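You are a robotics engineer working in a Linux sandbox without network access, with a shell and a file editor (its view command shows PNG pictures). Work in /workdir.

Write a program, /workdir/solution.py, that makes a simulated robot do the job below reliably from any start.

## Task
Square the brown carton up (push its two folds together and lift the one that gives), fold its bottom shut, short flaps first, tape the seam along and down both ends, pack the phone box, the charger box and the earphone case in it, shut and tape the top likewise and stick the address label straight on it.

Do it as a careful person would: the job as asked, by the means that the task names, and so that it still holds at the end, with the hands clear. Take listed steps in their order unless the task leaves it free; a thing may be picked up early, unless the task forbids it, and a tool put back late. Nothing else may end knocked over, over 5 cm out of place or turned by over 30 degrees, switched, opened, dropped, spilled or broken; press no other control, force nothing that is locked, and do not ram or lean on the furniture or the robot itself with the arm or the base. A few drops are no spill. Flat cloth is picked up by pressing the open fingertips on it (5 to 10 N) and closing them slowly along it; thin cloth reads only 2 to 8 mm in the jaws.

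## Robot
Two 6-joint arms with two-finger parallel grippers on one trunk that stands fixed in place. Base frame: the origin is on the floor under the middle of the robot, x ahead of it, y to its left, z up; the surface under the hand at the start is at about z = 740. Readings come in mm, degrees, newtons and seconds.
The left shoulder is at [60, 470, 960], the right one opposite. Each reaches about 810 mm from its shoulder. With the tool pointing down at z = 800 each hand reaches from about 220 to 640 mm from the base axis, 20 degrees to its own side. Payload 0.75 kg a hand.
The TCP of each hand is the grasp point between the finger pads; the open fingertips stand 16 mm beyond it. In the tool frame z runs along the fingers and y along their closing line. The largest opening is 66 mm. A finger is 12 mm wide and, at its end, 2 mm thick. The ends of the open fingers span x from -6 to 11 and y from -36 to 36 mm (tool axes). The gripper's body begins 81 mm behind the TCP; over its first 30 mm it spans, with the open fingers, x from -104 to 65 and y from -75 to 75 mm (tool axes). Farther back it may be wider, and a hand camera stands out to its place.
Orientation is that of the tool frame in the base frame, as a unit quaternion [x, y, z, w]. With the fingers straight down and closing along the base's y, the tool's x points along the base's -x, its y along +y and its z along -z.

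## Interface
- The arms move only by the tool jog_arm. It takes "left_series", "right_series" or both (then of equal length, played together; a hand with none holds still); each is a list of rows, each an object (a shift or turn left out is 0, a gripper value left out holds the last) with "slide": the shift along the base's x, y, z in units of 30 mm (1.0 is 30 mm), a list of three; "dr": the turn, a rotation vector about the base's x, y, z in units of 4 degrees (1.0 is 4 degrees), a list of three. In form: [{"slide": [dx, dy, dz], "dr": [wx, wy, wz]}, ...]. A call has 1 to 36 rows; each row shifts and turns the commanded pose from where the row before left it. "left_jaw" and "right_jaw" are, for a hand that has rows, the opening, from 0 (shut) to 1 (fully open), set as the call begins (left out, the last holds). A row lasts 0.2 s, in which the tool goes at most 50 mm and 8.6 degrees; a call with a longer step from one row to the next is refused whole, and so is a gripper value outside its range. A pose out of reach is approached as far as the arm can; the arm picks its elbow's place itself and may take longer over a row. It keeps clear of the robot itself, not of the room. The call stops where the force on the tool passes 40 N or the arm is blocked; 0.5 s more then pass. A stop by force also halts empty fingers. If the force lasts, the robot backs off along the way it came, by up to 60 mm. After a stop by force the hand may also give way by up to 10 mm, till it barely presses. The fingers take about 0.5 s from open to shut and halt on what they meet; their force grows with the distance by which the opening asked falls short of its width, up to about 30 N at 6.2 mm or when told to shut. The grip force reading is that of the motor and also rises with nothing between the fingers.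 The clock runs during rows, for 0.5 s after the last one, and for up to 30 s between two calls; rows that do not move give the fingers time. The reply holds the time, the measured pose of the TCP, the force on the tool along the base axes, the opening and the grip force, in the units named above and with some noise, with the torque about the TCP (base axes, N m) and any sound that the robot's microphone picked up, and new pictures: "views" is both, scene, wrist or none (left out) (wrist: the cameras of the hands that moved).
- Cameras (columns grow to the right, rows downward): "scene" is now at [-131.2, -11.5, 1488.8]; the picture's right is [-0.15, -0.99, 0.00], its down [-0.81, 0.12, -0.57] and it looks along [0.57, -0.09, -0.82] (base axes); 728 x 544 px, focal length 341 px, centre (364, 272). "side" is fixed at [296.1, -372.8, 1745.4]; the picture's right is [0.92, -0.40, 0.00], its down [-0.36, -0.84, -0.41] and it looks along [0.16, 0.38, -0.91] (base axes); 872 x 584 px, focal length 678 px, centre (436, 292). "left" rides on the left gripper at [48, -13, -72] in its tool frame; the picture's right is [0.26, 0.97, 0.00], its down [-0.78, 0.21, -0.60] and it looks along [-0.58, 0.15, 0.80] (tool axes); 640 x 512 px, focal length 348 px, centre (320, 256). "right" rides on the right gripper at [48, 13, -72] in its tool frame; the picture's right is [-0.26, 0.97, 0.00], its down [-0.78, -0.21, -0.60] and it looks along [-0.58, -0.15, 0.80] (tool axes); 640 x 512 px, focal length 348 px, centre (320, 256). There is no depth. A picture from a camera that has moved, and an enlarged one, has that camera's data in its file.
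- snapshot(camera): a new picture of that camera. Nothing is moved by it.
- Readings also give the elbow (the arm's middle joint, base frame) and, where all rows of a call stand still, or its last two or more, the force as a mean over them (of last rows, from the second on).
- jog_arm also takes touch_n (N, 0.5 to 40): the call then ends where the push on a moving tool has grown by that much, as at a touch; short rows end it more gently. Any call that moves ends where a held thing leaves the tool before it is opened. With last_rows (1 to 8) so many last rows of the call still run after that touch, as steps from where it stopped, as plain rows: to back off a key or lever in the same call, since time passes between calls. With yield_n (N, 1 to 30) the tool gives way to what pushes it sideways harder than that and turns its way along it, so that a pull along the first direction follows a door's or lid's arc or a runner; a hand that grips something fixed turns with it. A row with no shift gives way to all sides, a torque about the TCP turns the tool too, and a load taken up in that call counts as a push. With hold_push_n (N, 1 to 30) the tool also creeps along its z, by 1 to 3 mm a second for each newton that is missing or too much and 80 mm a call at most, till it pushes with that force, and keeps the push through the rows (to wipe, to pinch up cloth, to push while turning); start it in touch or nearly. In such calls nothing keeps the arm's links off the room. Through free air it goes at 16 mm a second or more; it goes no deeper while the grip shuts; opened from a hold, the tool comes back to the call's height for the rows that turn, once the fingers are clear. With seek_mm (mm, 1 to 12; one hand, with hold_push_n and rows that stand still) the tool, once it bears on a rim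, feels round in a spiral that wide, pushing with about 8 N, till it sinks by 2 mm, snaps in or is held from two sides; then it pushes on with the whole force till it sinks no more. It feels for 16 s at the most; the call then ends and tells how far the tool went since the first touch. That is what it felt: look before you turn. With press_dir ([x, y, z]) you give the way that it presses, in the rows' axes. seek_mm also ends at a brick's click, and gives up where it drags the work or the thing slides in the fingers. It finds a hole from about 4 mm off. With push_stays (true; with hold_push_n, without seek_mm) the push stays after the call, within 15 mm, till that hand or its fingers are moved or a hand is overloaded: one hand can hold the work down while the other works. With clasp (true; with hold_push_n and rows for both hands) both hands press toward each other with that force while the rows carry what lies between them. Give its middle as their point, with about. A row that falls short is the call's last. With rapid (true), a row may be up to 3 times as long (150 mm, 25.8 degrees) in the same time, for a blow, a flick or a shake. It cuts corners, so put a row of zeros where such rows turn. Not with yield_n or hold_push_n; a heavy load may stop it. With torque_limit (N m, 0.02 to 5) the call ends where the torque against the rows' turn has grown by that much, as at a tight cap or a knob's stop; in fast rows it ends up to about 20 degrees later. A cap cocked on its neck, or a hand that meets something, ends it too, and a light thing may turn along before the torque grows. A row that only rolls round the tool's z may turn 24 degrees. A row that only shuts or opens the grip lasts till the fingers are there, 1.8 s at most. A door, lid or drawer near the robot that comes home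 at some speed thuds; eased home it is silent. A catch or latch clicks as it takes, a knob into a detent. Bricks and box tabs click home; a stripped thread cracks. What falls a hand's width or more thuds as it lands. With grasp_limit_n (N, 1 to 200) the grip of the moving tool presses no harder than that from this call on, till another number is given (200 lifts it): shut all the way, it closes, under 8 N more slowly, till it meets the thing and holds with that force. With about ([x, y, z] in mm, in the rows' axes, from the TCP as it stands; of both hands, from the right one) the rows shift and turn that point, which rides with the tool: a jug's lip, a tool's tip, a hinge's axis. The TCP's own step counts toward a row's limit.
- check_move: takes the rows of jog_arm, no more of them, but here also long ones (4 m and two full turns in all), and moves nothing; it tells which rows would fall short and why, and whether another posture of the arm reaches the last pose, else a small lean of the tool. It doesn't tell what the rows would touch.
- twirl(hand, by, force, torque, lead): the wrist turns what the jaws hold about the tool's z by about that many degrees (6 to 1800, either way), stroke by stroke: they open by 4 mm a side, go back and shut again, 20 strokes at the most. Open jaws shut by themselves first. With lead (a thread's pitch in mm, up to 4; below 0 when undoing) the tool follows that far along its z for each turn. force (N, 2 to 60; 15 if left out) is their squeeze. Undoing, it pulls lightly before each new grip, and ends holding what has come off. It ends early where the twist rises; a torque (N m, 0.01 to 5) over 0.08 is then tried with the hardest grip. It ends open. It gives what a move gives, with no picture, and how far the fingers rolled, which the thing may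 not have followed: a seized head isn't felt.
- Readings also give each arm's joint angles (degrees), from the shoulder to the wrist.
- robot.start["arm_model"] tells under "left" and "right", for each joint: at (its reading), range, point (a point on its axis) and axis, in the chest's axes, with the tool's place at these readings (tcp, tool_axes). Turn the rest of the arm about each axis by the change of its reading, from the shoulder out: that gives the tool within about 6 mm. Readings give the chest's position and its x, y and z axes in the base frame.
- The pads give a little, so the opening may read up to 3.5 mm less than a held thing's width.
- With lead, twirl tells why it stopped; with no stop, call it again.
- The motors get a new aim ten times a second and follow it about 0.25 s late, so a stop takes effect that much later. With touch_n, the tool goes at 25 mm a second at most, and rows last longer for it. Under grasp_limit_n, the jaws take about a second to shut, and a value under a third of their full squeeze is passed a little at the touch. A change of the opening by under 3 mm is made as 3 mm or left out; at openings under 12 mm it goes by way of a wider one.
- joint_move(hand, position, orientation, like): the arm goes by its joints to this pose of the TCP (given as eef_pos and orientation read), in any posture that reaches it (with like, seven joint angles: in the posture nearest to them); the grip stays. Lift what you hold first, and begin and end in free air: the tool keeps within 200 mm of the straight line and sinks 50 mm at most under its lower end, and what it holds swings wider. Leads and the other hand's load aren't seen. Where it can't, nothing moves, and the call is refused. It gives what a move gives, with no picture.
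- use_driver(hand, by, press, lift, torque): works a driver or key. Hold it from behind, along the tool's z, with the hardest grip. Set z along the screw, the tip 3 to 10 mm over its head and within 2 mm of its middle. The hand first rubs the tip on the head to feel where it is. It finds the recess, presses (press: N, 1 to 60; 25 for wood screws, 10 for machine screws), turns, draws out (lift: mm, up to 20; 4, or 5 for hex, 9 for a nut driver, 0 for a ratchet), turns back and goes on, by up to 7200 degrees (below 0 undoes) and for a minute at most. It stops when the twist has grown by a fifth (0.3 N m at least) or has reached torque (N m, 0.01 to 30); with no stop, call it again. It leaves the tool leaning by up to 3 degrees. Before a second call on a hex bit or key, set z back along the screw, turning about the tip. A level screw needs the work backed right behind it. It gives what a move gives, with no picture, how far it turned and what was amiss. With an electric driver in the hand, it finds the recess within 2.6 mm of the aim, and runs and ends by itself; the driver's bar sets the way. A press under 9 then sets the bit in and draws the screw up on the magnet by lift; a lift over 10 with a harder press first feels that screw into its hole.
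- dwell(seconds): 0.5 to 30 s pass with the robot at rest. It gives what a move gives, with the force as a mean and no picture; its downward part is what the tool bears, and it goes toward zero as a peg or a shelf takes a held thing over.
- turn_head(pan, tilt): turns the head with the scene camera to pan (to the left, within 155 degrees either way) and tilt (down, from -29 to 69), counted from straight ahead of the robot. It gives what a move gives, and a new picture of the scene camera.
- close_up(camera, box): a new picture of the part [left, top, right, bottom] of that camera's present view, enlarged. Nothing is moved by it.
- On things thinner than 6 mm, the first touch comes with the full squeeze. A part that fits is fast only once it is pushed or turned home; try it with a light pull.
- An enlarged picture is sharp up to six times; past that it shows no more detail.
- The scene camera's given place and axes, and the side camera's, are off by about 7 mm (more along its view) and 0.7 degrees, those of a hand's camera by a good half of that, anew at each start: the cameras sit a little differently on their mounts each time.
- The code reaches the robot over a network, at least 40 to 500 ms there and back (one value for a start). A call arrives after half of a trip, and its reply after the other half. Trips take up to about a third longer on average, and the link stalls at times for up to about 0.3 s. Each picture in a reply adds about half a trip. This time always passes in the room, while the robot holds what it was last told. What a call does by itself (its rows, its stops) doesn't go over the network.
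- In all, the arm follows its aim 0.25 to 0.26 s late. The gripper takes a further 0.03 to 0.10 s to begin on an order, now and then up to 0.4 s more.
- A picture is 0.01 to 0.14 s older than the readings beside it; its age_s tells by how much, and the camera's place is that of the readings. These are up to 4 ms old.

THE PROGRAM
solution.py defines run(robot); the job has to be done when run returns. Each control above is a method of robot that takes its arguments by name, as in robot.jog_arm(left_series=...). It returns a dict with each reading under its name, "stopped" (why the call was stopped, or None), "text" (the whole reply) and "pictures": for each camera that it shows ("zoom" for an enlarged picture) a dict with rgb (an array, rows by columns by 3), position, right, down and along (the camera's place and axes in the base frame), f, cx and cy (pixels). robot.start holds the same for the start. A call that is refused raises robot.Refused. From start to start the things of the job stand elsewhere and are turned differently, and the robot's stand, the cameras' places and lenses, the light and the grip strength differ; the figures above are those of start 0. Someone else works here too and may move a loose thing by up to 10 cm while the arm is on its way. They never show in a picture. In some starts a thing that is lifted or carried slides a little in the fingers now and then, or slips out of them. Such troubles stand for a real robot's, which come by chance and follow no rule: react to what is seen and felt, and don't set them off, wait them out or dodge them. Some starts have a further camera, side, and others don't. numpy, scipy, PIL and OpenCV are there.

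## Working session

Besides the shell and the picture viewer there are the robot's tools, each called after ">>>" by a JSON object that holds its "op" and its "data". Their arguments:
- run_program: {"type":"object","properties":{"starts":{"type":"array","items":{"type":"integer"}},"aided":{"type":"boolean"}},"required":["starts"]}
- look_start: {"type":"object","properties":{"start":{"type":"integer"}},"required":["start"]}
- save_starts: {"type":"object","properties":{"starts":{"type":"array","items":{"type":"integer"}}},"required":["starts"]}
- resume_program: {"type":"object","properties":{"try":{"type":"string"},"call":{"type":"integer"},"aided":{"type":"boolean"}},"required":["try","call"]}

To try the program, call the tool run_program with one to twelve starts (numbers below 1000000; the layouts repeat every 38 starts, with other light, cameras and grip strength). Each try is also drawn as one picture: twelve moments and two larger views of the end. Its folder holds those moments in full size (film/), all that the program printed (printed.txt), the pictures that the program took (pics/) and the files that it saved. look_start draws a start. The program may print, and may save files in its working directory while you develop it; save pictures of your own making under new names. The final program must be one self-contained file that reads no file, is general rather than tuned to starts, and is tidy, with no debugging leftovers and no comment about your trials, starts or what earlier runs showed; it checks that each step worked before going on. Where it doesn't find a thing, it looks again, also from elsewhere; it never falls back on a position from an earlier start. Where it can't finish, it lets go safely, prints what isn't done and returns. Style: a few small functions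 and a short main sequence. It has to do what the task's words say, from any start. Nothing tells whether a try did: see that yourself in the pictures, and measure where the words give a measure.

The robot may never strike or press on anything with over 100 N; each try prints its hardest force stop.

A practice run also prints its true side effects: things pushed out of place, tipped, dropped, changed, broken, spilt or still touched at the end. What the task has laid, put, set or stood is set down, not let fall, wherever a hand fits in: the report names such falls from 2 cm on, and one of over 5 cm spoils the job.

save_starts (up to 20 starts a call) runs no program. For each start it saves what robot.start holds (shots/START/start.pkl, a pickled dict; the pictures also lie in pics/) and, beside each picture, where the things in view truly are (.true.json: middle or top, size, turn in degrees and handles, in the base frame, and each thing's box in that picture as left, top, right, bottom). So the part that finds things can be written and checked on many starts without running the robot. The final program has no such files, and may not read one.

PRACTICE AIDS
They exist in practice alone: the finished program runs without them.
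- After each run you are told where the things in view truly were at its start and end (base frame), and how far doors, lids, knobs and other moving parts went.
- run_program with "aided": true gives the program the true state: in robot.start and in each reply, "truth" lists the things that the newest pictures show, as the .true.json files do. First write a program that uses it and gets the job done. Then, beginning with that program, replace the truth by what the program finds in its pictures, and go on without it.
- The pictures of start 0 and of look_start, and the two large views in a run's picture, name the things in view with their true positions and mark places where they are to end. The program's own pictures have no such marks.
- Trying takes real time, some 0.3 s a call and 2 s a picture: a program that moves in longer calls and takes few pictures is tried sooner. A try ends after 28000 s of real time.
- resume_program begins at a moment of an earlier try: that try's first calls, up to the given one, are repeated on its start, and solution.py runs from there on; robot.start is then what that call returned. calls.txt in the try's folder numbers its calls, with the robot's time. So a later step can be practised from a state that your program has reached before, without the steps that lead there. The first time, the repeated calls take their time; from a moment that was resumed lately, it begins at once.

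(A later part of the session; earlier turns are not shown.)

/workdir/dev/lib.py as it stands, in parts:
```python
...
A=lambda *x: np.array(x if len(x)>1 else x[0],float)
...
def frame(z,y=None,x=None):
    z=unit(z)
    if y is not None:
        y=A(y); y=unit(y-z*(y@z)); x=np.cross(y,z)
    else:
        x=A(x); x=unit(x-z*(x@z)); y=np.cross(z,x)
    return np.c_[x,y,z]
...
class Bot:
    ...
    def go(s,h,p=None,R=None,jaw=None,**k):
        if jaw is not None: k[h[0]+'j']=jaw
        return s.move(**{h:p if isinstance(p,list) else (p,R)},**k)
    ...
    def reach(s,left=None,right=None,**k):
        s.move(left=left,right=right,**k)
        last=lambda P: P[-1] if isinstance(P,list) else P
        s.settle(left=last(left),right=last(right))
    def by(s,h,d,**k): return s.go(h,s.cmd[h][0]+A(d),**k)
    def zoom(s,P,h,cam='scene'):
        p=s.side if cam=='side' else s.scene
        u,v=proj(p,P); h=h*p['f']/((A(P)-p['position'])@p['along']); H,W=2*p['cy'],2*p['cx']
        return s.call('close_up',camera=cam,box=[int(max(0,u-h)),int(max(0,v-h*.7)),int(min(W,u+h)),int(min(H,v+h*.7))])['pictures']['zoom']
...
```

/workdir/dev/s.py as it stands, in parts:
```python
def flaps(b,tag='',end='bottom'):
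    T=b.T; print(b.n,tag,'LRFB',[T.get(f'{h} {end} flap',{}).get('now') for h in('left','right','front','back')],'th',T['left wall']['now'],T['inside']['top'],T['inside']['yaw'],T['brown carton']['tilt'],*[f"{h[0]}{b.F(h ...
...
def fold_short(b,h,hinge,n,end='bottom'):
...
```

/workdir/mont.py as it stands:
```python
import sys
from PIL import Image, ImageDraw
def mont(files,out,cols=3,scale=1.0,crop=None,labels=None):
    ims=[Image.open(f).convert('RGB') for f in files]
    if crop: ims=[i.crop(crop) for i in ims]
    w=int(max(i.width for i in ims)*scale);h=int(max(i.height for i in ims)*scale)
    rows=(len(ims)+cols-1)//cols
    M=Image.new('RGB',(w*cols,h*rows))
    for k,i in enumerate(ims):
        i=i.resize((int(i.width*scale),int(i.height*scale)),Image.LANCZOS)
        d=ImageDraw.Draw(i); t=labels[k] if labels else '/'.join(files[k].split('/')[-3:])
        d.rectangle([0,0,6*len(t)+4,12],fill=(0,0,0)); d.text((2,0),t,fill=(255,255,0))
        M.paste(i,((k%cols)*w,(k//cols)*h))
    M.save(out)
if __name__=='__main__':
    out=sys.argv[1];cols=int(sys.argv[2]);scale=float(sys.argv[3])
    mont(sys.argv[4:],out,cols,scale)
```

```bash
cd /workdir; ls; wc -l dev/*.py
```

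```text
__pycache__
camerr.py
dev
dry.py
hd.sh
lay.py
mk.py
mk.sh
mont.py
ortho.py
pics
runs
shots
solution.py
start0
tab.py
tmp
z.sh
   14 dev/c.py
   40 dev/e1.py
   50 dev/e10.py
   18 dev/e11.py
   10 dev/e12.py
   13 dev/e13.py
   21 dev/e14.py
   20 dev/e15.py
   18 dev/e16.py
   12 dev/e17.py
   13 dev/e2.py
   17 dev/e3.py
   19 dev/e4.py
   13 dev/e5.py
   24 dev/e6.py
   28 dev/e7.py
   22 dev/e8.py
   21 dev/e9.py
   26 dev/g.py
  144 dev/lib.py
   23 dev/s.py
   13 dev/wrap.py
  579 total
```

```bash
cd /workdir; cat dev/lib.py dev/c.py dev/s.py dev/e17.py; cat mk.py hd.sh z.sh
```

```text
import numpy as np, json, math, time
import cv2
from scipy.spatial.transform import Rotation as Rot
np.set_printoptions(precision=1,suppress=True,linewidth=200)
A=lambda *x: np.array(x if len(x)>1 else x[0],float)
def unit(v): v=np.array(v,float); return v/np.linalg.norm(v)
def rot(axis,deg): return Rot.from_rotvec(unit(axis)*np.radians(deg)).as_matrix()
def frame(z,y=None,x=None):
    z=unit(z)
    if y is not None:
        y=A(y); y=unit(y-z*(y@z)); x=np.cross(y,z)
    else:
        x=A(x); x=unit(x-z*(x@z)); y=np.cross(z,x)
    return np.c_[x,y,z]
DOWN=frame((0,0,-1),(0,1,0))
X,Y,Z=np.eye(3)
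sind=lambda a: math.sin(math.radians(a)); cosd=lambda a: math.cos(math.radians(a))
def rvec(R): return np.degrees(Rot.from_matrix(R).as_rotvec())
def proj(p,P):
    d=np.array(P,float)-p['position']; w=d@p['along']
    return np.stack([p['cx']+p['f']*(d@p['right'])/w,p['cy']+p['f']*(d@p['down'])/w],-1)
def back(p,uv,z):
    uv=np.array(uv,float)
    d=p['along']+((uv[...,:1]-p['cx'])*p['right']+(uv[...,1:]-p['cy'])*p['down'])/p['f']
    return p['position']+d*((z-p['position'][2])/d[...,2:])
SIDE={'left':1,'right':-1}
LIM=np.array([[-175,175],[-104,70],[2,178],[-175,175],[-105,126],[-175,175]],float)
def ik(h,p,R):
    """list of joint solutions (deg) and reach margin"""
    s=SIDE[h]; M=np.diag([1,-s,1.]); p=M@A(p); R=M@R@M
    w=p-200*R[:,2]-A(60,-470,960)
    q1=math.atan2(w[1],w[0]); r=math.hypot(w[0],w[1]); d=math.hypot(r,w[2])
    a,c=305.9,300.
    if d>=a+c-0.5 or d<60: return [],a+c-d
    up=math.atan2(w[2],r)+math.acos((a*a+d*d-c*c)/(2*a*d))
    fo=math.atan2(w[2]-a*math.sin(up),r-a*math.cos(up))
    q2=90-math.degrees(up)-11.31; q3=90-math.degrees(fo)-q2
    F=rot(Z,math.degrees(q1))@rot(Y,-math.degrees(fo))
    T=F.T@R@np.array([[0,0,-1.],[0,1,0],[1,0,0]]).T.T if False else F.T@np.c_[R[:,2],R[:,1],R[:,0]*1]@np.diag([1,1,-1.])
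    out=[]
    q5=math.degrees(math.acos(np.clip(T[0,0],-1,1)))
    q4=math.degrees(math.atan2(T[1,0],-T[2,0])); q6=math.degrees(math.atan2(T[0,1],T[0,2]))
    wrap=lambda x:(x+180)%360-180
    for q in ((q4,q5,q6),(wrap(q4+180),-q5,wrap(q6+180))):
        out.append(A(math.degrees(q1),q2,q3,*q))
    return out,a+c-d
def margin(q): return min((q-LIM[:,0]).min(),(LIM[:,1]-q).min())
def track(h,q,poses):
    for P in poses:
        qs,m=ik(h,*P)
        if not qs or m<4: return q,f'reach {P[0]} {m:.0f}'
        qs=[q+(c-q+180)%360-180 for c in qs]; n=min(qs,key=lambda c:np.abs(c-q).sum())
        if margin(n)<0 or np.abs(n-q).max()>45: return n,f'joint {P[0]} {q} {n}'
        q=n
    return q,None
def lerp(a,b,t):
    return a[0]+(b[0]-a[0])*t, Rot.from_rotvec(np.radians(rvec(b[1]@a[1].T))*t).as_matrix()@a[1]
class Bot:
    def __init__(s,robot):
        s.robot=robot; s.r=robot.start; s.T={}; s.n=0; s.side=robot.start['pictures'].get('side'); s.scene=robot.start['pictures'].get('scene'); s.note(robot.start); s.cmd={}
        for h in SIDE: s.sync(h)
    def sync(s,h): s.cmd[h]=(s.pos(h),s.R(h))
    def note(s,r):
        if 'left_eef_pos' in r: s.r=r
        if r.get('truth'):
            for t in r['truth']: s.T[t['name'].replace('brown carton ','')]=t
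        return r
    def pos(s,h): return A(s.r[h+'_eef_pos'])
    def R(s,h): return Rot.from_quat(s.r[h+'_orientation']).as_matrix()
    def F(s,h): return A(s.r[h+'_wrist_force'])
    def q(s,h): return np.delete(A(s.r[h+'_joint angles']),2)
    def call(s,name,**k):
        if name!='jog_arm': s.snap()
        s.n+=1
        return s.note(getattr(s.robot,name)(**k))
    def show(s,tag='',hands=('left','right')):
        r=s.r
        print(f"[{s.n}] {tag}",*[f"{h[0].upper()} {s.pos(h)} e{s.pos(h)-s.cmd[h][0]} F{s.F(h)} w{r[h+'_width']}" for h in hands],'')
    def move(s,left=None,right=None,v=30,w=7,lj=None,rj=None,rest=0,**k):
        """left/right: a pose (p,R) or list of poses, equal counts; None in a pose keeps it"""
        paths={h:([P] if isinstance(P,tuple) else list(P)) for h,P in(('left',left),('right',right)) if P is not None}
        cur={h:s.cmd[h] for h in paths}; seq={h:[] for h in paths}
        for i in range(len(next(iter(paths.values())))):
            nxt={h:(cur[h][0] if paths[h][i][0] is None else A(paths[h][i][0]),cur[h][1] if paths[h][i][1] is None else paths[h][i][1]) for h in paths}
            n=max(1,*[math.ceil(max(np.linalg.norm(nxt[h][0]-cur[h][0])/v,np.linalg.norm(rvec(nxt[h][1]@cur[h][1].T))/w)-1e-6) for h in paths])
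            for h in paths: seq[h]+=[lerp(cur[h],nxt[h],(j+1)/n) for j in range(n)]
            cur=nxt
        for h in paths:
            seq[h]+=[cur[h]]*rest
            q,bad=track(h,s.q(h),seq[h])
            if bad: print('UNREACH',s.n,h,bad,'line',[f.lineno for f in __import__('traceback').extract_stack() if f.name=='main']); assert globals().get('DRY')
        N=len(next(iter(seq.values())))
        for i in range(0,N,36):
            a=dict(k); s.snap()
            for h in paths:
                rows=[]
                for P in seq[h][i:i+36]:
                    rows.append({'slide':((P[0]-s.cmd[h][0])/30).tolist(),'dr':(rvec(P[1]@s.cmd[h][1].T)/4).tolist()}); s.cmd[h]=P
                a[h+'_series']=rows
                j=lj if h=='left' else rj
                if j is not None: a[h+'_jaw']=j
            r=s.call('jog_arm',**a)
            tail=[l for l in r['text'].split('\n') if (':' not in l[:22] or l.startswith(('sound','note','heard'))) and 'joints allow' not in l]
            if any(tail) and not r['stopped']: print('TEXT',s.n,*tail)
            if r['stopped'] or any(x in k for x in('hold_push_n','yield_n')):
                for h in paths: s.sync(h)
                if r['stopped']:
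                    print('STOP',s.n,r['stopped'][:90])
                    if 'touch_n' not in k and 'torque_limit' not in k: s.show(); s.carton(); raise RuntimeError('stop')
                    break
        return r
    def go(s,h,p=None,R=None,jaw=None,**k):
        if jaw is not None: k[h[0]+'j']=jaw
        return s.move(**{h:p if isinstance(p,list) else (p,R)},**k)
    def settle(s,left=None,right=None,tol=1.5,n=3,**k):
        goal={h:P for h,P in(('left',left),('right',right)) if P is not None}
        for i in range(n):
            fix={h:(s.cmd[h][0]+P[0]-s.pos(h),None) for h,P in goal.items() if np.linalg.norm(P[0]-s.pos(h))>tol}
            if not fix: break
            s.move(**fix,**k)
    def reach(s,left=None,right=None,**k):
        s.move(left=left,right=right,**k)
        last=lambda P: P[-1] if isinstance(P,list) else P
        s.settle(left=last(left),right=last(right))
    def by(s,h,d,**k): return s.go(h,s.cmd[h][0]+A(d),**k)
    def zoom(s,P,h,cam='scene'):
        p=s.side if cam=='side' else s.scene
        u,v=proj(p,P); h=h*p['f']/((A(P)-p['position'])@p['along']); H,W=2*p['cy'],2*p['cx']
        return s.call('close_up',camera=cam,box=[int(max(0,u-h)),int(max(0,v-h*.7)),int(min(W,u+h)),int(min(H,v+h*.7))])['pictures']['zoom']
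    def head(s,pan=-10,tilt=50):
        s.scene=s.call('turn_head',pan=pan,tilt=tilt)['pictures']['scene']
    def carton(s,tag=''):
        T=s.T; c=T.get('brown carton',{})
        print(f'[{s.n}]',tag,'ctn',c.get('centre'),c.get('yaw'),c.get('tilt'),'in',T.get('inside',{}).get('top'),' '.join(f"{''.join(w[0] if w!='back' else 'k' for w in k.split())}={t['now']:.0f}" for k,t in sorted(T.items()) if abs(t.get('now',0))>=0.5))
def tipto(tip,R): return (A(tip)-16*R[:,2],R)
def hug(C,ax,f,D,e,up=(1,1),roll=(0,0)):
    """poses of both hands clasping along ax (right->left); f fingertip line; e tilt; up: +1 mount on the high side"""
    out={}; ax=unit(ax)
    for h,s,u,ee,ro in(('left',1,up[0],e[0],roll[0]),('right',-1,up[1],e[1],roll[1])):
        n=np.cross(ax,rot(ax,ro)@unit(f))
        z=-s*ax*cosd(ee)+n*sind(ee); R=frame(z,x=u*(n*cosd(ee)+s*ax*sind(ee)))
        out[h]=tipto(A(C)+s*ax*D,R)
    return out
def both(L): return {h:[P[h] for P in L] for h in SIDE}
def flat_pose(b):
    w=b.T['back wall']; ax=A(w['axis']); yaw=math.degrees(math.atan2(ax[1],ax[0]))+90; u=rot(Z,yaw)@X
    return A(w['centre'])-u*75,yaw
def wall(b,side,s,th=None):
    c=A(b.T['brown carton']['centre']); th=b.T['left wall']['now'] if th is None else th
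    return c+(0,side*112-s*cosd(th),s*sind(th))
def fork(P,t,which):
    R=frame((0,sind(t),-cosd(t)),y=(0,cosd(t),sind(t))); return (A(P)-16*R[:,2]-which*33*R[:,1],R)
def box(b):
    """centre (z = flap hinge of the upper side), t (long axis, toward robot-left), w"""
    c=A(b.T['inside']['top']); t=rot(Z,b.T['brown carton']['yaw'])@X
    if t@A(-1,1,0)<0: t=-t
    c[2]=912 if c[2]>880 else 839.7
    return c,t,np.cross(Z,t)
def flaps(b,tag='',end='bottom'):
    T=b.T; print(b.n,tag,'LRFB',[T.get(f'{h} {end} flap',{}).get('now') for h in('left','right','front','back')],'th',T['left wall']['now'],T['inside']['top'],T['inside']['yaw'],T['brown carton']['tilt'],*[f"{h[0]}{b.F(h).round()}{(b.pos(h)-b.cmd[h][0]).round()}" for h in SIDE])
def stand_up(b,goal):
    f=b.T['back bottom flap']; P=A(f['centre'])+(-7,-35,0)
    Rb=lambda be: frame((cosd(be),0,-sind(be)),x=(0,-1,0)); R=Rb(40)
    b.move(right=[(b.cmd['right'][0]*(1,1,0)+(0,0,980),None),(P-R[:,2]*60+(-20,0,60),R)],rj=1)
    b.reach(right=(P-R[:,2]*60+(-20,0,0),R)); b.go('right',P,v=15)
    b.by('right',(8,0,24),jaw=0,v=6,rest=2); flaps(b,'pinch')
    P0=b.cmd['right'][0]; end=A(goal[0]+77,goal[1]-35,957)
    path=[(P0+(end-P0)*a/90+Z*(55*sind(2*a)*(1-a/180)+a/90*20),Rb(40+50*a/90)) for a in range(10,91,10)]
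    b.go('right',path,v=20); flaps(b,'hang')
    b.go('right',end-Z*4,v=6); flaps(b,'stood')
def push_pose(c,n,a,r,lean,across=True,o=0):
    z=-n*sind(lean)-Z*cosd(lean); R=frame(z,x=-Z) if across else frame(z,x=-X)
    return tipto(c+(Z*cosd(a)-n*sind(a))*r+(Z*sind(a)+n*cosd(a))*(6+o),R)
def fold_short(b,h,hinge,n,end='bottom'):
    Q=lambda a,r,lean=45,across=True,o=0:push_pose(hinge,n,a,r,lean,across,o)
    b.go(h,[(Q(0,100,o=60)),Q(0,60,o=55)],jaw=1)
    for a in (0,10,20,40,75): b.go(h,*Q(a,60-a/7),v=10); flaps(b,a,end)
    b.go(h,[Q(75,50),Q(80,48,30,False)],jaw=0,w=8); flaps(b,'rolled',end)
    b.go(h,[Q(a,48,30,False) for a in range(90,141,10)],v=10); flaps(b,'deep',end); b.zoom(hinge,250)
    b.call('dwell',seconds=30)
    b.go(h,[Q(a,48,30,False) for a in (120,100,80,50)],v=20); flaps(b,'rel',end)
def main(b):
    b.move(left=[(None,None),(b.cmd['left'][0]+(0,30,60),None),((330,150,1000),None)],right=[(b.cmd['right'][0]+(0,-20,50),None)]*3); flaps(b,'lying')
    goal=A(420,-110,908); stand_up(b,goal); b.zoom(goal,250)
    f=b.T['back wall']; t=Y; w=-X; c=A(f['centre'])+w*77; c[2]=908
    if 'DRY' in globals(): c=goal
    print(c)
    fold_short(b,'left',c+t*110-w*10,t)
    b.zoom(c,250)
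    R=frame(-Z-t,x=-Z); P=c+w*77+t*70+Z*52
    b.go('left',[(P+(0,40,70),R),(P+(0,20,40),R)],jaw=1); b.reach(left=(P,R),v=15); b.by('left',(0,0,0),jaw=0,rest=3); flaps(b,'left holds')
    b.by('right',(0,0,0),jaw=1,rest=2); b.by('right',(-20,-20,60)); flaps(b,'right off')
    fold_short(b,'right',c-t*110,-t); b.zoom(c,250)
#!/usr/bin/env python3
# mk.py [run:call] files...
import sys,pickle,base64,glob,py_compile,os
os.chdir('/workdir'); a=sys.argv[1:]; st=''
if ':' in a[0]:
    r,c=a.pop(0).split(':'); d=glob.glob(f'runs/{int(r):03d}_*')[0]
    log=pickle.load(open(d+'/state.pkl','rb')); c=int(c) if c else max(log)
    st=base64.b64encode(log[c]).decode(); print(d,c)
open('solution.py','w').write(''.join(open(f).read()+'\n' for f in a)+f'STATE={st!r}\n'+open('dev/wrap.py').read())
py_compile.compile('solution.py',doraise=True)
os.system('python3 dry.py')
#!/bin/bash
# the part of printed.txt that the tool reply cuts off
f=$(ls -d /workdir/runs/* | tail -1)/printed.txt; n=$(wc -c < $f); [ $n -gt 2900 ] && head -c $((n-2850)) $f; echo
#!/bin/bash
# z.sh cols scale [regex] [lastN]: montage of the last run's pictures
cd /workdir; d=${RUN:-$(ls -d runs/* | tail -1)}; rm -f tmp/a.png
f=$(ls $d/pics/*.png 2>/dev/null | grep -E "${3:-zoom}" | grep -v /000_ | tail -n ${4:-100})
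[ -z "$f" ] && f=$(ls $d/film/*.png | tail -n 3)
python3 mont.py tmp/a.png $1 $2 $f
```

>>> {"op": "resume_program", "data": {"try": "022_start25", "call": 15, "aided": true}}

```text
start 25: the program ran to its end; ended at 59 s after 13 calls; force stops 0; side effects: none; picture: runs/040_start25/film.png
truly, at the start (base frame, mm): brown carton middle [430.0, -145.0, 742.0], turned -90.0 degrees; phone box middle [320.0, 80.0, 757.0], turned -88.0 degrees; brown carton inside top [388.0, -145.0, 818.0], turned -90.0 degrees; charger box middle [396.0, 152.0, 757.0], turned 4.0 degrees; earphone case middle [604.0, -40.0, 752.0], turned -114.0 degrees; address label middle [585.0, 80.0, 815.0], turned -90.0 degrees; brown carton back wall middle [430.0, -295.0, 751.0], turned to 178.0 degrees (shut 90.0, open 0.0); brown carton back top flap middle [516.0, -295.0, 751.0], turned to 0.0 degrees (shut 90.0, open 0.0); brown carton back bottom flap middle [344.0, -295.0, 751.0], turned to 0.0 degrees (shut 90.0, open 0.0); brown carton front top flap middle [516.0, -145.0, 742.0], turned to 0.0 degrees (shut 90.0, open 0.0); brown carton left wall middle [430.0, -110.0, 748.0], turned to 2.0 degrees (shut 90.0, open 0.0); brown carton left top flap middle [512.0, -110.0, 748.0], turned to 0.0 degrees (shut 90.0, open 0.0); brown carton front bottom flap middle [344.0, -145.0, 742.0], turned to 0.0 degrees (shut 90.0, open 0.0); brown carton left bottom flap middle [348.0, -110.0, 748.0], turned to 0.0 degrees (shut 90.0, open 0.0); blue tape gun middle [464.0, -543.0, 769.0], turned 5.0 degrees; yellow test lead middle [325.0, 336.0, 743.0]
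truly, at the end (base frame, mm): brown carton middle [407.0, -157.0, 742.0], turned -85.0 degrees; phone box middle [317.0, 84.0, 757.0], turned -88.0 degrees; brown carton inside top [365.0, -161.0, 818.0], turned -85.0 degrees; charger box middle [396.0, 152.0, 757.0], turned 4.0 degrees; earphone case middle [604.0, -40.0, 752.0], turned -114.0 degrees; address label middle [585.0, 80.0, 815.0], turned -90.0 degrees; brown carton left top flap middle [485.0, -107.0, 779.0], turned to -0.0 degrees (shut 90.0, open 0.0); brown carton left bottom flap middle [321.0, -121.0, 779.0], turned to 0.0 degrees (shut 90.0, open 0.0); brown carton left wall middle [403.0, -114.0, 779.0], turned to 26.2 degrees (shut 90.0, open 0.0); brown carton back top flap middle [504.0, -284.0, 812.0], turned to 0.0 degrees (shut 90.0, open 0.0); brown carton back bottom flap middle [332.0, -298.0, 812.0], turned to 0.0 degrees (shut 90.0, open 0.0); brown carton back wall middle [418.0, -291.0, 812.0], turned to 153.8 degrees (shut 90.0, open 0.0); brown carton front top flap middle [493.0, -150.0, 742.0], turned to 0.1 degrees (shut 90.0, open 0.0); brown carton front bottom flap middle [321.0, -164.0, 742.0], turned to 0.0 degrees (shut 90.0, open 0.0); brown carton right bottom flap middle [340.0, -342.0, 775.0], turned to -0.0 degrees (shut 90.0, open 0.0); label feeder middle [611.0, 80.0, 777.0], turned -90.0 degrees
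truly, parts that move: brown carton back wall turns from 90 (shut) to 0 (open) degrees: 178 at the start, 93.6 to 178 on the way, 153.8 at the end; brown carton back top flap turns from 90 (shut) to 0 (open) degrees: 0 at the start, 0 to 0 on the way, 0 at the end; brown carton back bottom flap turns from 90 (shut) to 0 (open) degrees: 0 at the start, 0 to 0.1 on the way, 0 at the end; brown carton front top flap turns from 90 (shut) to 0 (open) degrees: 0 at the start, 0 to 0.1 on the way, 0.1 at the end; brown carton left wall turns from 90 (shut) to 0 (open) degrees: 2 at the start, 2 to 86.4 on the way, 26.2 at the end; brown carton left top flap turns from 90 (shut) to 0 (open) degrees: 0 at the start, 0 to 0 on the way, -0 at the end; brown carton front bottom flap turns from 90 (shut) to 0 (open) degrees: 0 at the start, 0 to 0 on the way, 0 at the end; brown carton left bottom flap turns from 90 (shut) to 0 (open) degrees: 0 at the start, 0 to 0 on the way, 0 at the end
16 lying LRFB [-0.0, None, 0.0, 0.0] th 27.5 [354.0, -157.0, 819.0] -91.0 0 l[ 7. -4. -1.][ 2.  1. -1.] r[ 2.  0. -5.][-4.  0. -5.]
TEXT 19 right hand out of reach, approached as far as the arm can: row 1 (row 1: the arm would meet the robot's body; short by 9.0 mm and 0.0 degrees)
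TEXT 20 right hand out of reach, approached as far as the arm can: row 1 (row 1: the arm would meet the robot's body; short by 7.0 mm and 0.0 degrees)
TEXT 21 right hand out of reach, approached as far as the arm can: row 1 (row 1: the arm would meet the robot's body; short by 7.0 mm and 0.0 degrees)
23 pinch LRFB [0.0, None, 0.0, 0.0] th 26.2 [365.0, -161.0, 818.0] -85.0 0 l[ 4. -3. -1.][ 0.  2. -0.] r[-1. -0. -7.][-5.  1. 25.]
24 hang LRFB [0.0, None, 0.0, 0.0] th 26.2 [365.0, -161.0, 818.0] -85.0 0 l[ 3. -3. -1.][-0.  2. -0.] r[-13. -10.  -4.][-3.  5. 20.]
25 stood LRFB [0.0, None, 0.0, 0.0] th 26.2 [365.0, -161.0, 818.0] -85.0 0 l[ 4. -2. -2.][-0.  2. -0.] r[18. 14.  3.][-2.  6.  9.]
[ 341. -291.  908.]
28 0 LRFB [0.0, -0.0, 0.0, 0.0] th 26.2 [365.0, -161.0, 818.0] -85.0 0 l[-10.  16.  -2.][ 0.  1. -5.] r[15. 10.  2.][-2.  6. 10.]
UNREACH 28 left reach [ 351.  -173.9  978. ] 4 line [191]
Traceback (most recent call last):
  File "solution.py", line 208, in run
    try: main(b)
         ~~~~^^^
  File "solution.py", line 191, in main
    fold_short(b,'left',c+t*110-w*10,t)
    ~~~~~~~~~~^^^^^^^^^^^^^^^^^^^^^^^^^
  File "solution.py", line 179, in fold_short
    for a in (0,10,20,40,75): b.go(h,*Q(a,60-a/7),v=10); flaps(b,a,end)
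                              ~~~~^^^^^^^^^^^^^^^^^^^^^
  File "solution.py", line 114, in go
    return s.move(**{h:p if isinstance(p,list) else (p,R)},**k)
           ~~~~~~^^^^^^^^^^^^^^^^^^^^^^^^^^^^^^^^^^^^^^^^^^^^^^
  File "solution.py", line 91, in move
    if bad: print('UNREACH',s.n,h,bad,'line',[f.lineno for f in __import__('traceback').extract_stack() if f.name=='main']); assert globals().get('DRY')
                                                                                                                                    ~~~~~~~~~~~~~^^^^^^^
AssertionError
```

```bash
cd /workdir; ./hd.sh; ./z.sh 3 0.55; cat dev/wrap.py dry.py dev/g.py
```

```text
import pickle,base64,traceback
def run(robot):
    b=Bot(robot); log={}
    if STATE:
        st=pickle.loads(base64.b64decode(STATE)); b.__dict__.update(st)
    def snap():
        b.qs={h:b.q(h) for h in SIDE}
        log[b.n]=pickle.dumps({a:({k:x for k,x in v.items() if k!='rgb'} if a in('scene','side') else v) for a,v in b.__dict__.items() if a not in('robot','r','snap')})
    b.snap=snap
    try: main(b)
    except Exception: traceback.print_exc(file=__import__('sys').stdout)
    snap()
    pickle.dump(log,open('state.pkl','wb'))
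#!/usr/bin/env python3
"""kinematic dry run of solution.py: only reach/joint problems are printed"""
import sys,io,contextlib,pickle,base64,os
os.chdir('/workdir/tmp'); G={}; exec(open('../solution.py').read(),G); globals().update({k:G[k] for k in('A','Rot','ik','track','np','SIDE','margin')})
st=pickle.loads(base64.b64decode(G['STATE'])) if G['STATE'] else None
class Fake:
    def __init__(s):
        d=pickle.load(open('../shots/25/start.pkl','rb')); s.start=dict(d); s.P={}; s.q={}; s.pics=d['pictures']
        if not st:
            sys.path.insert(0,'..'); os.chdir('..'); from tab import truth; s.start['truth']=list(truth(25).values()); os.chdir('tmp')
        for h in SIDE:
            s.P[h]=st['cmd'][h] if st else (A(d[h+'_eef_pos']),Rot.from_quat(d[h+'_orientation']).as_matrix())
            s.q[h]=st['qs'][h] if st and 'qs' in st else ik(h,*s.P[h])[0][0]
        s.start.update(s.out())
    def out(s):
        r={'stopped':None,'text':'','pictures':dict(s.pics,zoom=s.pics['scene'])}
        for h in SIDE:
            r.update({h+'_eef_pos':s.P[h][0],h+'_orientation':Rot.from_matrix(s.P[h][1]).as_quat(),h+'_wrist_force':[0,0,0],h+'_wrist_torque':[0,0,0],h+'_width':20,h+'_grip_force':0,h+'_joint angles':np.insert(s.q[h],2,0)})
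        return r
    def jog_arm(s,**k):
        for h in SIDE:
            for row in k.get(h+'_series',[]):
                s.P[h]=(s.P[h][0]+30*A(row['slide']),Rot.from_rotvec(np.radians(4*A(row['dr']))).as_matrix()@s.P[h][1]); s.q[h]=track(h,s.q[h],[s.P[h]])[0]
        return s.out()
    def __getattr__(s,n): return lambda **k: s.out()
G['DRY']=True
buf=io.StringIO()
with contextlib.redirect_stdout(buf): G['run'](Fake())
L=buf.getvalue().split('\n'); bad=[l for l in L if 'UNREACH' in l]
print(*bad,sep='\n')
if 'Traceback' in buf.getvalue(): print(*L[-8:],sep='\n')
print('dry done')
def gun(b,tag=''):
    t=b.T['blue tape gun']; R=b.R('right'); p=b.pos('right')
    print(f'[{b.n}]',tag,'gun',t['centre'],t['yaw'],t['tilt'],'in tool: c',R.T@(A(t['centre'])-p),'h',R.T@(A(t['handles'][0])-p),'F',b.F('right'),'T',b.r['right_wrist_torque'],'w',b.r['right_width'],b.r['right_grip_force'],'e',p-b.cmd['right'][0])
from scipy.optimize import least_squares
G_HANDLE=A(-93.8,-16.9,0); G_ROLLER=A(141.5,-50.5,0)
def true_gun(b,G0):
    t=b.T['blue tape gun']; c=A(t['centre']); h=A(t['handles'][0])
    def res(w):
        G=Rot.from_rotvec(w).as_matrix()@G0; hz=math.hypot(G[0,0],G[1,0])
        dy=(math.degrees(math.atan2(G[1,0],G[0,0]))-t['yaw']+180)%360-180
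        return np.r_[c+G@G_HANDLE-h,2*(math.degrees(math.acos(np.clip(G[2,2],-1,1)))-t['tilt']),2*hz*dy,w*10]
    G=Rot.from_rotvec(least_squares(res,np.zeros(3)).x).as_matrix()@G0
    return c+G@G_ROLLER,G
def gun_frame(t,alpha):
    """travel t, handle leaning forward by alpha from upright"""
    t=unit(t); u=-Z*cosd(alpha)-t*sind(alpha); w=np.cross(Z,t)
    return np.c_[u,np.cross(w,u),w]
def grip_from_truth(b,G0=None):
    R=b.R('right'); p=b.pos('right')
    r,G=true_gun(b,R@b.grip[1] if G0 is None else G0)
    b.grip=(R.T@(r-p),R.T@G); return r,G
def gun_pose(b,r,G):
    R=G@b.grip[1].T; return (A(r)-R@b.grip[0],R)
def gshow(b,tag=''):
    R=b.R('right'); p=b.pos('right'); r,G=true_gun(b,R@b.grip[1])
    print(f'[{b.n}]',tag,'roller',r,'dev',r-p-R@b.grip[0],rvec(G@(R@b.grip[1]).T),'F',b.F('right'),'T',b.r['right_wrist_torque'],'e',p-b.cmd['right'][0],'w',b.r['right_width'], [l for l in b.r['text'].split('\n') if 'sound' in l or 'heard' in l] or '')
```

View /workdir/tmp/a.png

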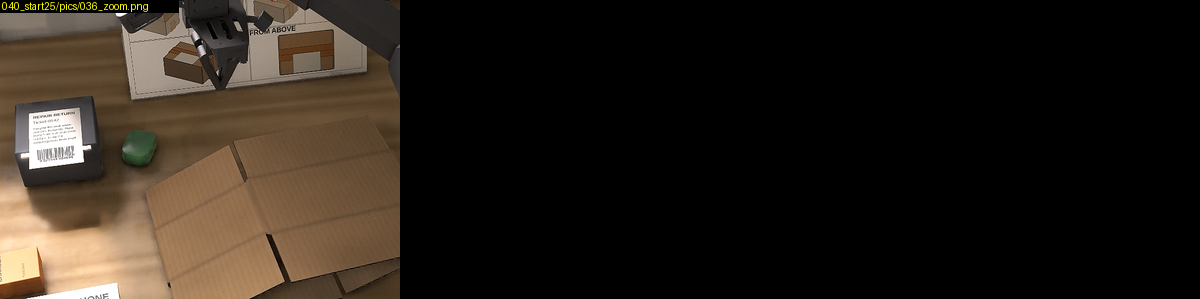

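```bash
cd /workdir
cat > dev/e17.py <<'E'
def main(b):
    flaps(b,'start'); f=b.T['back wall']; t=Y; w=-X; c=A(f['centre'])+w*77; c[2]=908
    print(c,f,b.cmd)
    fold_short(b,'left',c+t*110-w*10,t)
    b.zoom(c,250)
    R=frame(-Z-t,x=-Z); P=c+w*77+t*70+Z*52
    b.go('left',[(P+(0,40,70),R),(P+(0,20,40),R)],jaw=1); b.reach(left=(P,R),v=15); b.by('left',(0,0,0),jaw=0,rest=3); flaps(b,'left holds')
    b.by('right',(0,0,0),jaw=1,rest=2); b.by('right',(-20,-20,60)); flaps(b,'right off')
    fold_short(b,'right',c-t*110,-t); b.zoom(c,250)
E
./mk.py 28:39 dev/lib.py dev/c.py dev/s.py dev/e17.py
```

```text
UNREACH 45 left reach [ 421.  -118.1  936.9] 3 line [188]
UNREACH 46 left reach [ 421.  -121.   927.9] -20 line [188]
UNREACH 49 left reach [ 421.  -117.6  903.1] -12 line [188]
UNREACH 51 left reach [ 414.3 -104.   962.9] -7 line [191]
dry done
runs/028_start25 39
```

>>> {"op": "resume_program", "data": {"try": "028_start25", "call": 39, "aided": true}}

```text
start 25: the program ran to its end; ended at 88 s after 6 calls; force stops 0; side effects: post carton left bottom is still touched; post carton back bottom is still touched; picture: runs/041_start25/film.png
truly, at the start (base frame, mm): brown carton middle [430.0, -145.0, 742.0], turned -90.0 degrees; phone box middle [320.0, 80.0, 757.0], turned -88.0 degrees; brown carton inside top [388.0, -145.0, 818.0], turned -90.0 degrees; charger box middle [396.0, 152.0, 757.0], turned 4.0 degrees; earphone case middle [604.0, -40.0, 752.0], turned -114.0 degrees; address label middle [585.0, 80.0, 815.0], turned -90.0 degrees; brown carton back wall middle [430.0, -295.0, 751.0], turned to 178.0 degrees (shut 90.0, open 0.0); brown carton back top flap middle [516.0, -295.0, 751.0], turned to 0.0 degrees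 (shut 90.0, open 0.0); brown carton back bottom flap middle [344.0, -295.0, 751.0], turned to 0.0 degrees (shut 90.0, open 0.0); brown carton front top flap middle [516.0, -145.0, 742.0], turned to 0.0 degrees (shut 90.0, open 0.0); brown carton left wall middle [430.0, -110.0, 748.0], turned to 2.0 degrees (shut 90.0, open 0.0); brown carton left top flap middle [512.0, -110.0, 748.0], turned to 0.0 degrees (shut 90.0, open 0.0); brown carton front bottom flap middle [344.0, -145.0, 742.0], turned to 0.0 degrees (shut 90.0, open 0.0); brown carton left bottom flap middle [348.0, -110.0, 748.0], turned to 0.0 degrees (shut 90.0, open 0.0); blue tape gun middle [464.0, -543.0, 769.0], turned 5.0 degrees; yellow test lead middle [325.0, 336.0, 743.0]
truly, at the end (base frame, mm): brown carton middle [341.0, -210.0, 864.0], turned -88.0 degrees; phone box middle [306.0, 128.0, 757.0], turned -88.0 degrees; brown carton inside top [418.0, -207.0, 906.0], turned -88.0 degrees; charger box middle [396.0, 152.0, 757.0], turned 4.0 degrees; earphone case middle [604.0, -40.0, 752.0], turned -114.0 degrees; address label middle [585.0, 80.0, 815.0], turned -90.0 degrees; brown carton back bottom flap middle [497.0, -205.0, 950.0], turned to -3.8 degrees (shut 90.0, open 0.0); brown carton left bottom flap middle [414.0, -113.0, 942.0], turned to 26.6 degrees (shut 90.0, open 0.0); brown carton left wall middle [413.0, -96.0, 864.0], turned to 89.5 degrees (shut 90.0, open 0.0); brown carton back wall middle [495.0, -205.0, 864.0], turned to 90.5 degrees (shut 90.0, open 0.0); brown carton right bottom flap middle [423.0, -319.0, 946.0], turned to -0.0 degrees (shut 90.0, open 0.0); brown carton right wall middle [423.0, -319.0, 864.0], turned to 89.5 degrees (shut 90.0, open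 0.0); brown carton front bottom flap middle [341.0, -210.0, 950.0], turned to 0.1 degrees (shut 90.0, open 0.0); brown carton left top flap middle [413.0, -96.0, 781.0], turned to -0.2 degrees (shut 90.0, open 0.0); brown carton back top flap middle [492.0, -205.0, 778.0], turned to 3.6 degrees (shut 90.0, open 0.0); brown carton right top flap middle [422.0, -319.0, 781.0], turned to -0.0 degrees (shut 90.0, open 0.0)
truly, parts that move: brown carton back wall turns from 90 (shut) to 0 (open) degrees: 178 at the start, 90.5 to 178 on the way, 90.5 at the end; brown carton back top flap turns from 90 (shut) to 0 (open) degrees: 0 at the start, 0 to 3.6 on the way, 3.6 at the end; brown carton back bottom flap turns from 90 (shut) to 0 (open) degrees: 0 at the start, -3.9 to 0 on the way, -3.8 at the end; brown carton front top flap turns from 90 (shut) to 0 (open) degrees: 0 at the start, 0 to 0.9 on the way, 0.9 at the end; brown carton left wall turns from 90 (shut) to 0 (open) degrees: 2 at the start, 2 to 89.5 on the way, 89.5 at the end; brown carton left top flap turns from 90 (shut) to 0 (open) degrees: 0 at the start, -0.2 to 0 on the way, -0.2 at the end; brown carton front bottom flap turns from 90 (shut) to 0 (open) degrees: 0 at the start, 0 to 0.1 on the way, 0.1 at the end; brown carton left bottom flap turns from 90 (shut) to 0 (open) degrees: 0 at the start, 0 to 26.6 on the way, 26.6 at the end
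39 start LRFB [0.0, -0.0, 0.1, -3.9] th 69.7 [418.0, -142.0, 906.0] -88.0 90 l[-2.  2. -2.][1. 3. 2.] r[ 9.  6. 12.][1. 3. 5.]
[ 411. -191.  908.] {'name': 'brown carton back wall', 'centre': [488.0, -191.0, 864.0], 'moves': 'turns', 'axis': [0.0, 0.0, 1.0], 'pivot': [490.0, -301.0, 864.0], 'now': 110.3, 'shut_open': [90.0, 0.0]} {'left': (array([ 330.,  200., 1050.]), array([[-1., -0., -0.],
       [-0.,  1.,  0.],
       [ 0.,  0., -1.]])), 'right': (array([ 490., -220.,  955.]), array([[ 0., -1.,  0.],
       [-1.,  0.,  0.],
       [ 0.,  0., -1.]]))}
41 0 LRFB [3.0, -0.0, 0.1, -3.7] th 81.1 [412.0, -171.0, 906.0] -88.0 90 l[-10.  11.  -2.][ 3.  7. -5.] r[ 5.  5. 10.][1. 3. 5.]
42 10 LRFB [4.5, -0.0, 0.1, -3.7] th 85.7 [411.0, -183.0, 906.0] -88.0 90 l[-10.  12.  -1.][ 5.  8. -4.] r[5. 4. 8.][1. 3. 5.]
43 20 LRFB [9.5, -0.0, 0.1, -3.7] th 86.5 [410.0, -186.0, 906.0] -87.0 90 l[-11.  15.  -1.][12. 12. -5.] r[5. 3. 8.][1. 3. 5.]
44 40 LRFB [15.2, -0.0, 0.1, -3.7] th 87.7 [413.0, -195.0, 906.0] -87.0 90 l[-11.  18.   0.][22. 20. -4.] r[5. 1. 9.][ 4. -2.  6.]
45 75 LRFB [26.5, -0.0, 0.1, -3.8] th 89.4 [418.0, -207.0, 906.0] -88.0 90 l[-8. 18. 11.][29. 21. 16.] r[ 5. -2.  6.][  8. -10.   5.]
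UNREACH 45 left reach [ 421.  -118.1  936.9] 3 line [188]
Traceback (most recent call last):
  File "solution.py", line 205, in run
    try: main(b)
         ~~~~^^^
  File "solution.py", line 188, in main
    fold_short(b,'left',c+t*110-w*10,t)
    ~~~~~~~~~~^^^^^^^^^^^^^^^^^^^^^^^^^
  File "solution.py", line 180, in fold_short
    b.go(h,[Q(75,50),Q(80,48,30,False)],jaw=0,w=8); flaps(b,'rolled',end)
    ~~~~^^^^^^^^^^^^^^^^^^^^^^^^^^^^^^^^^^^^^^^^^^
  File "solution.py", line 114, in go
    return s.move(**{h:p if isinstance(p,list) else (p,R)},**k)
           ~~~~~~^^^^^^^^^^^^^^^^^^^^^^^^^^^^^^^^^^^^^^^^^^^^^^
  File "solution.py", line 91, in move
    if bad: print('UNREACH',s.n,h,bad,'line',[f.lineno for f in __import__('traceback').extract_stack() if f.name=='main']); assert globals().get('DRY')
                                                                                                                                    ~~~~~~~~~~~~~^^^^^^^
AssertionError
```

```bash
cd /workdir; ./hd.sh; ./z.sh 3 0.55
```

```text
(no output)
```

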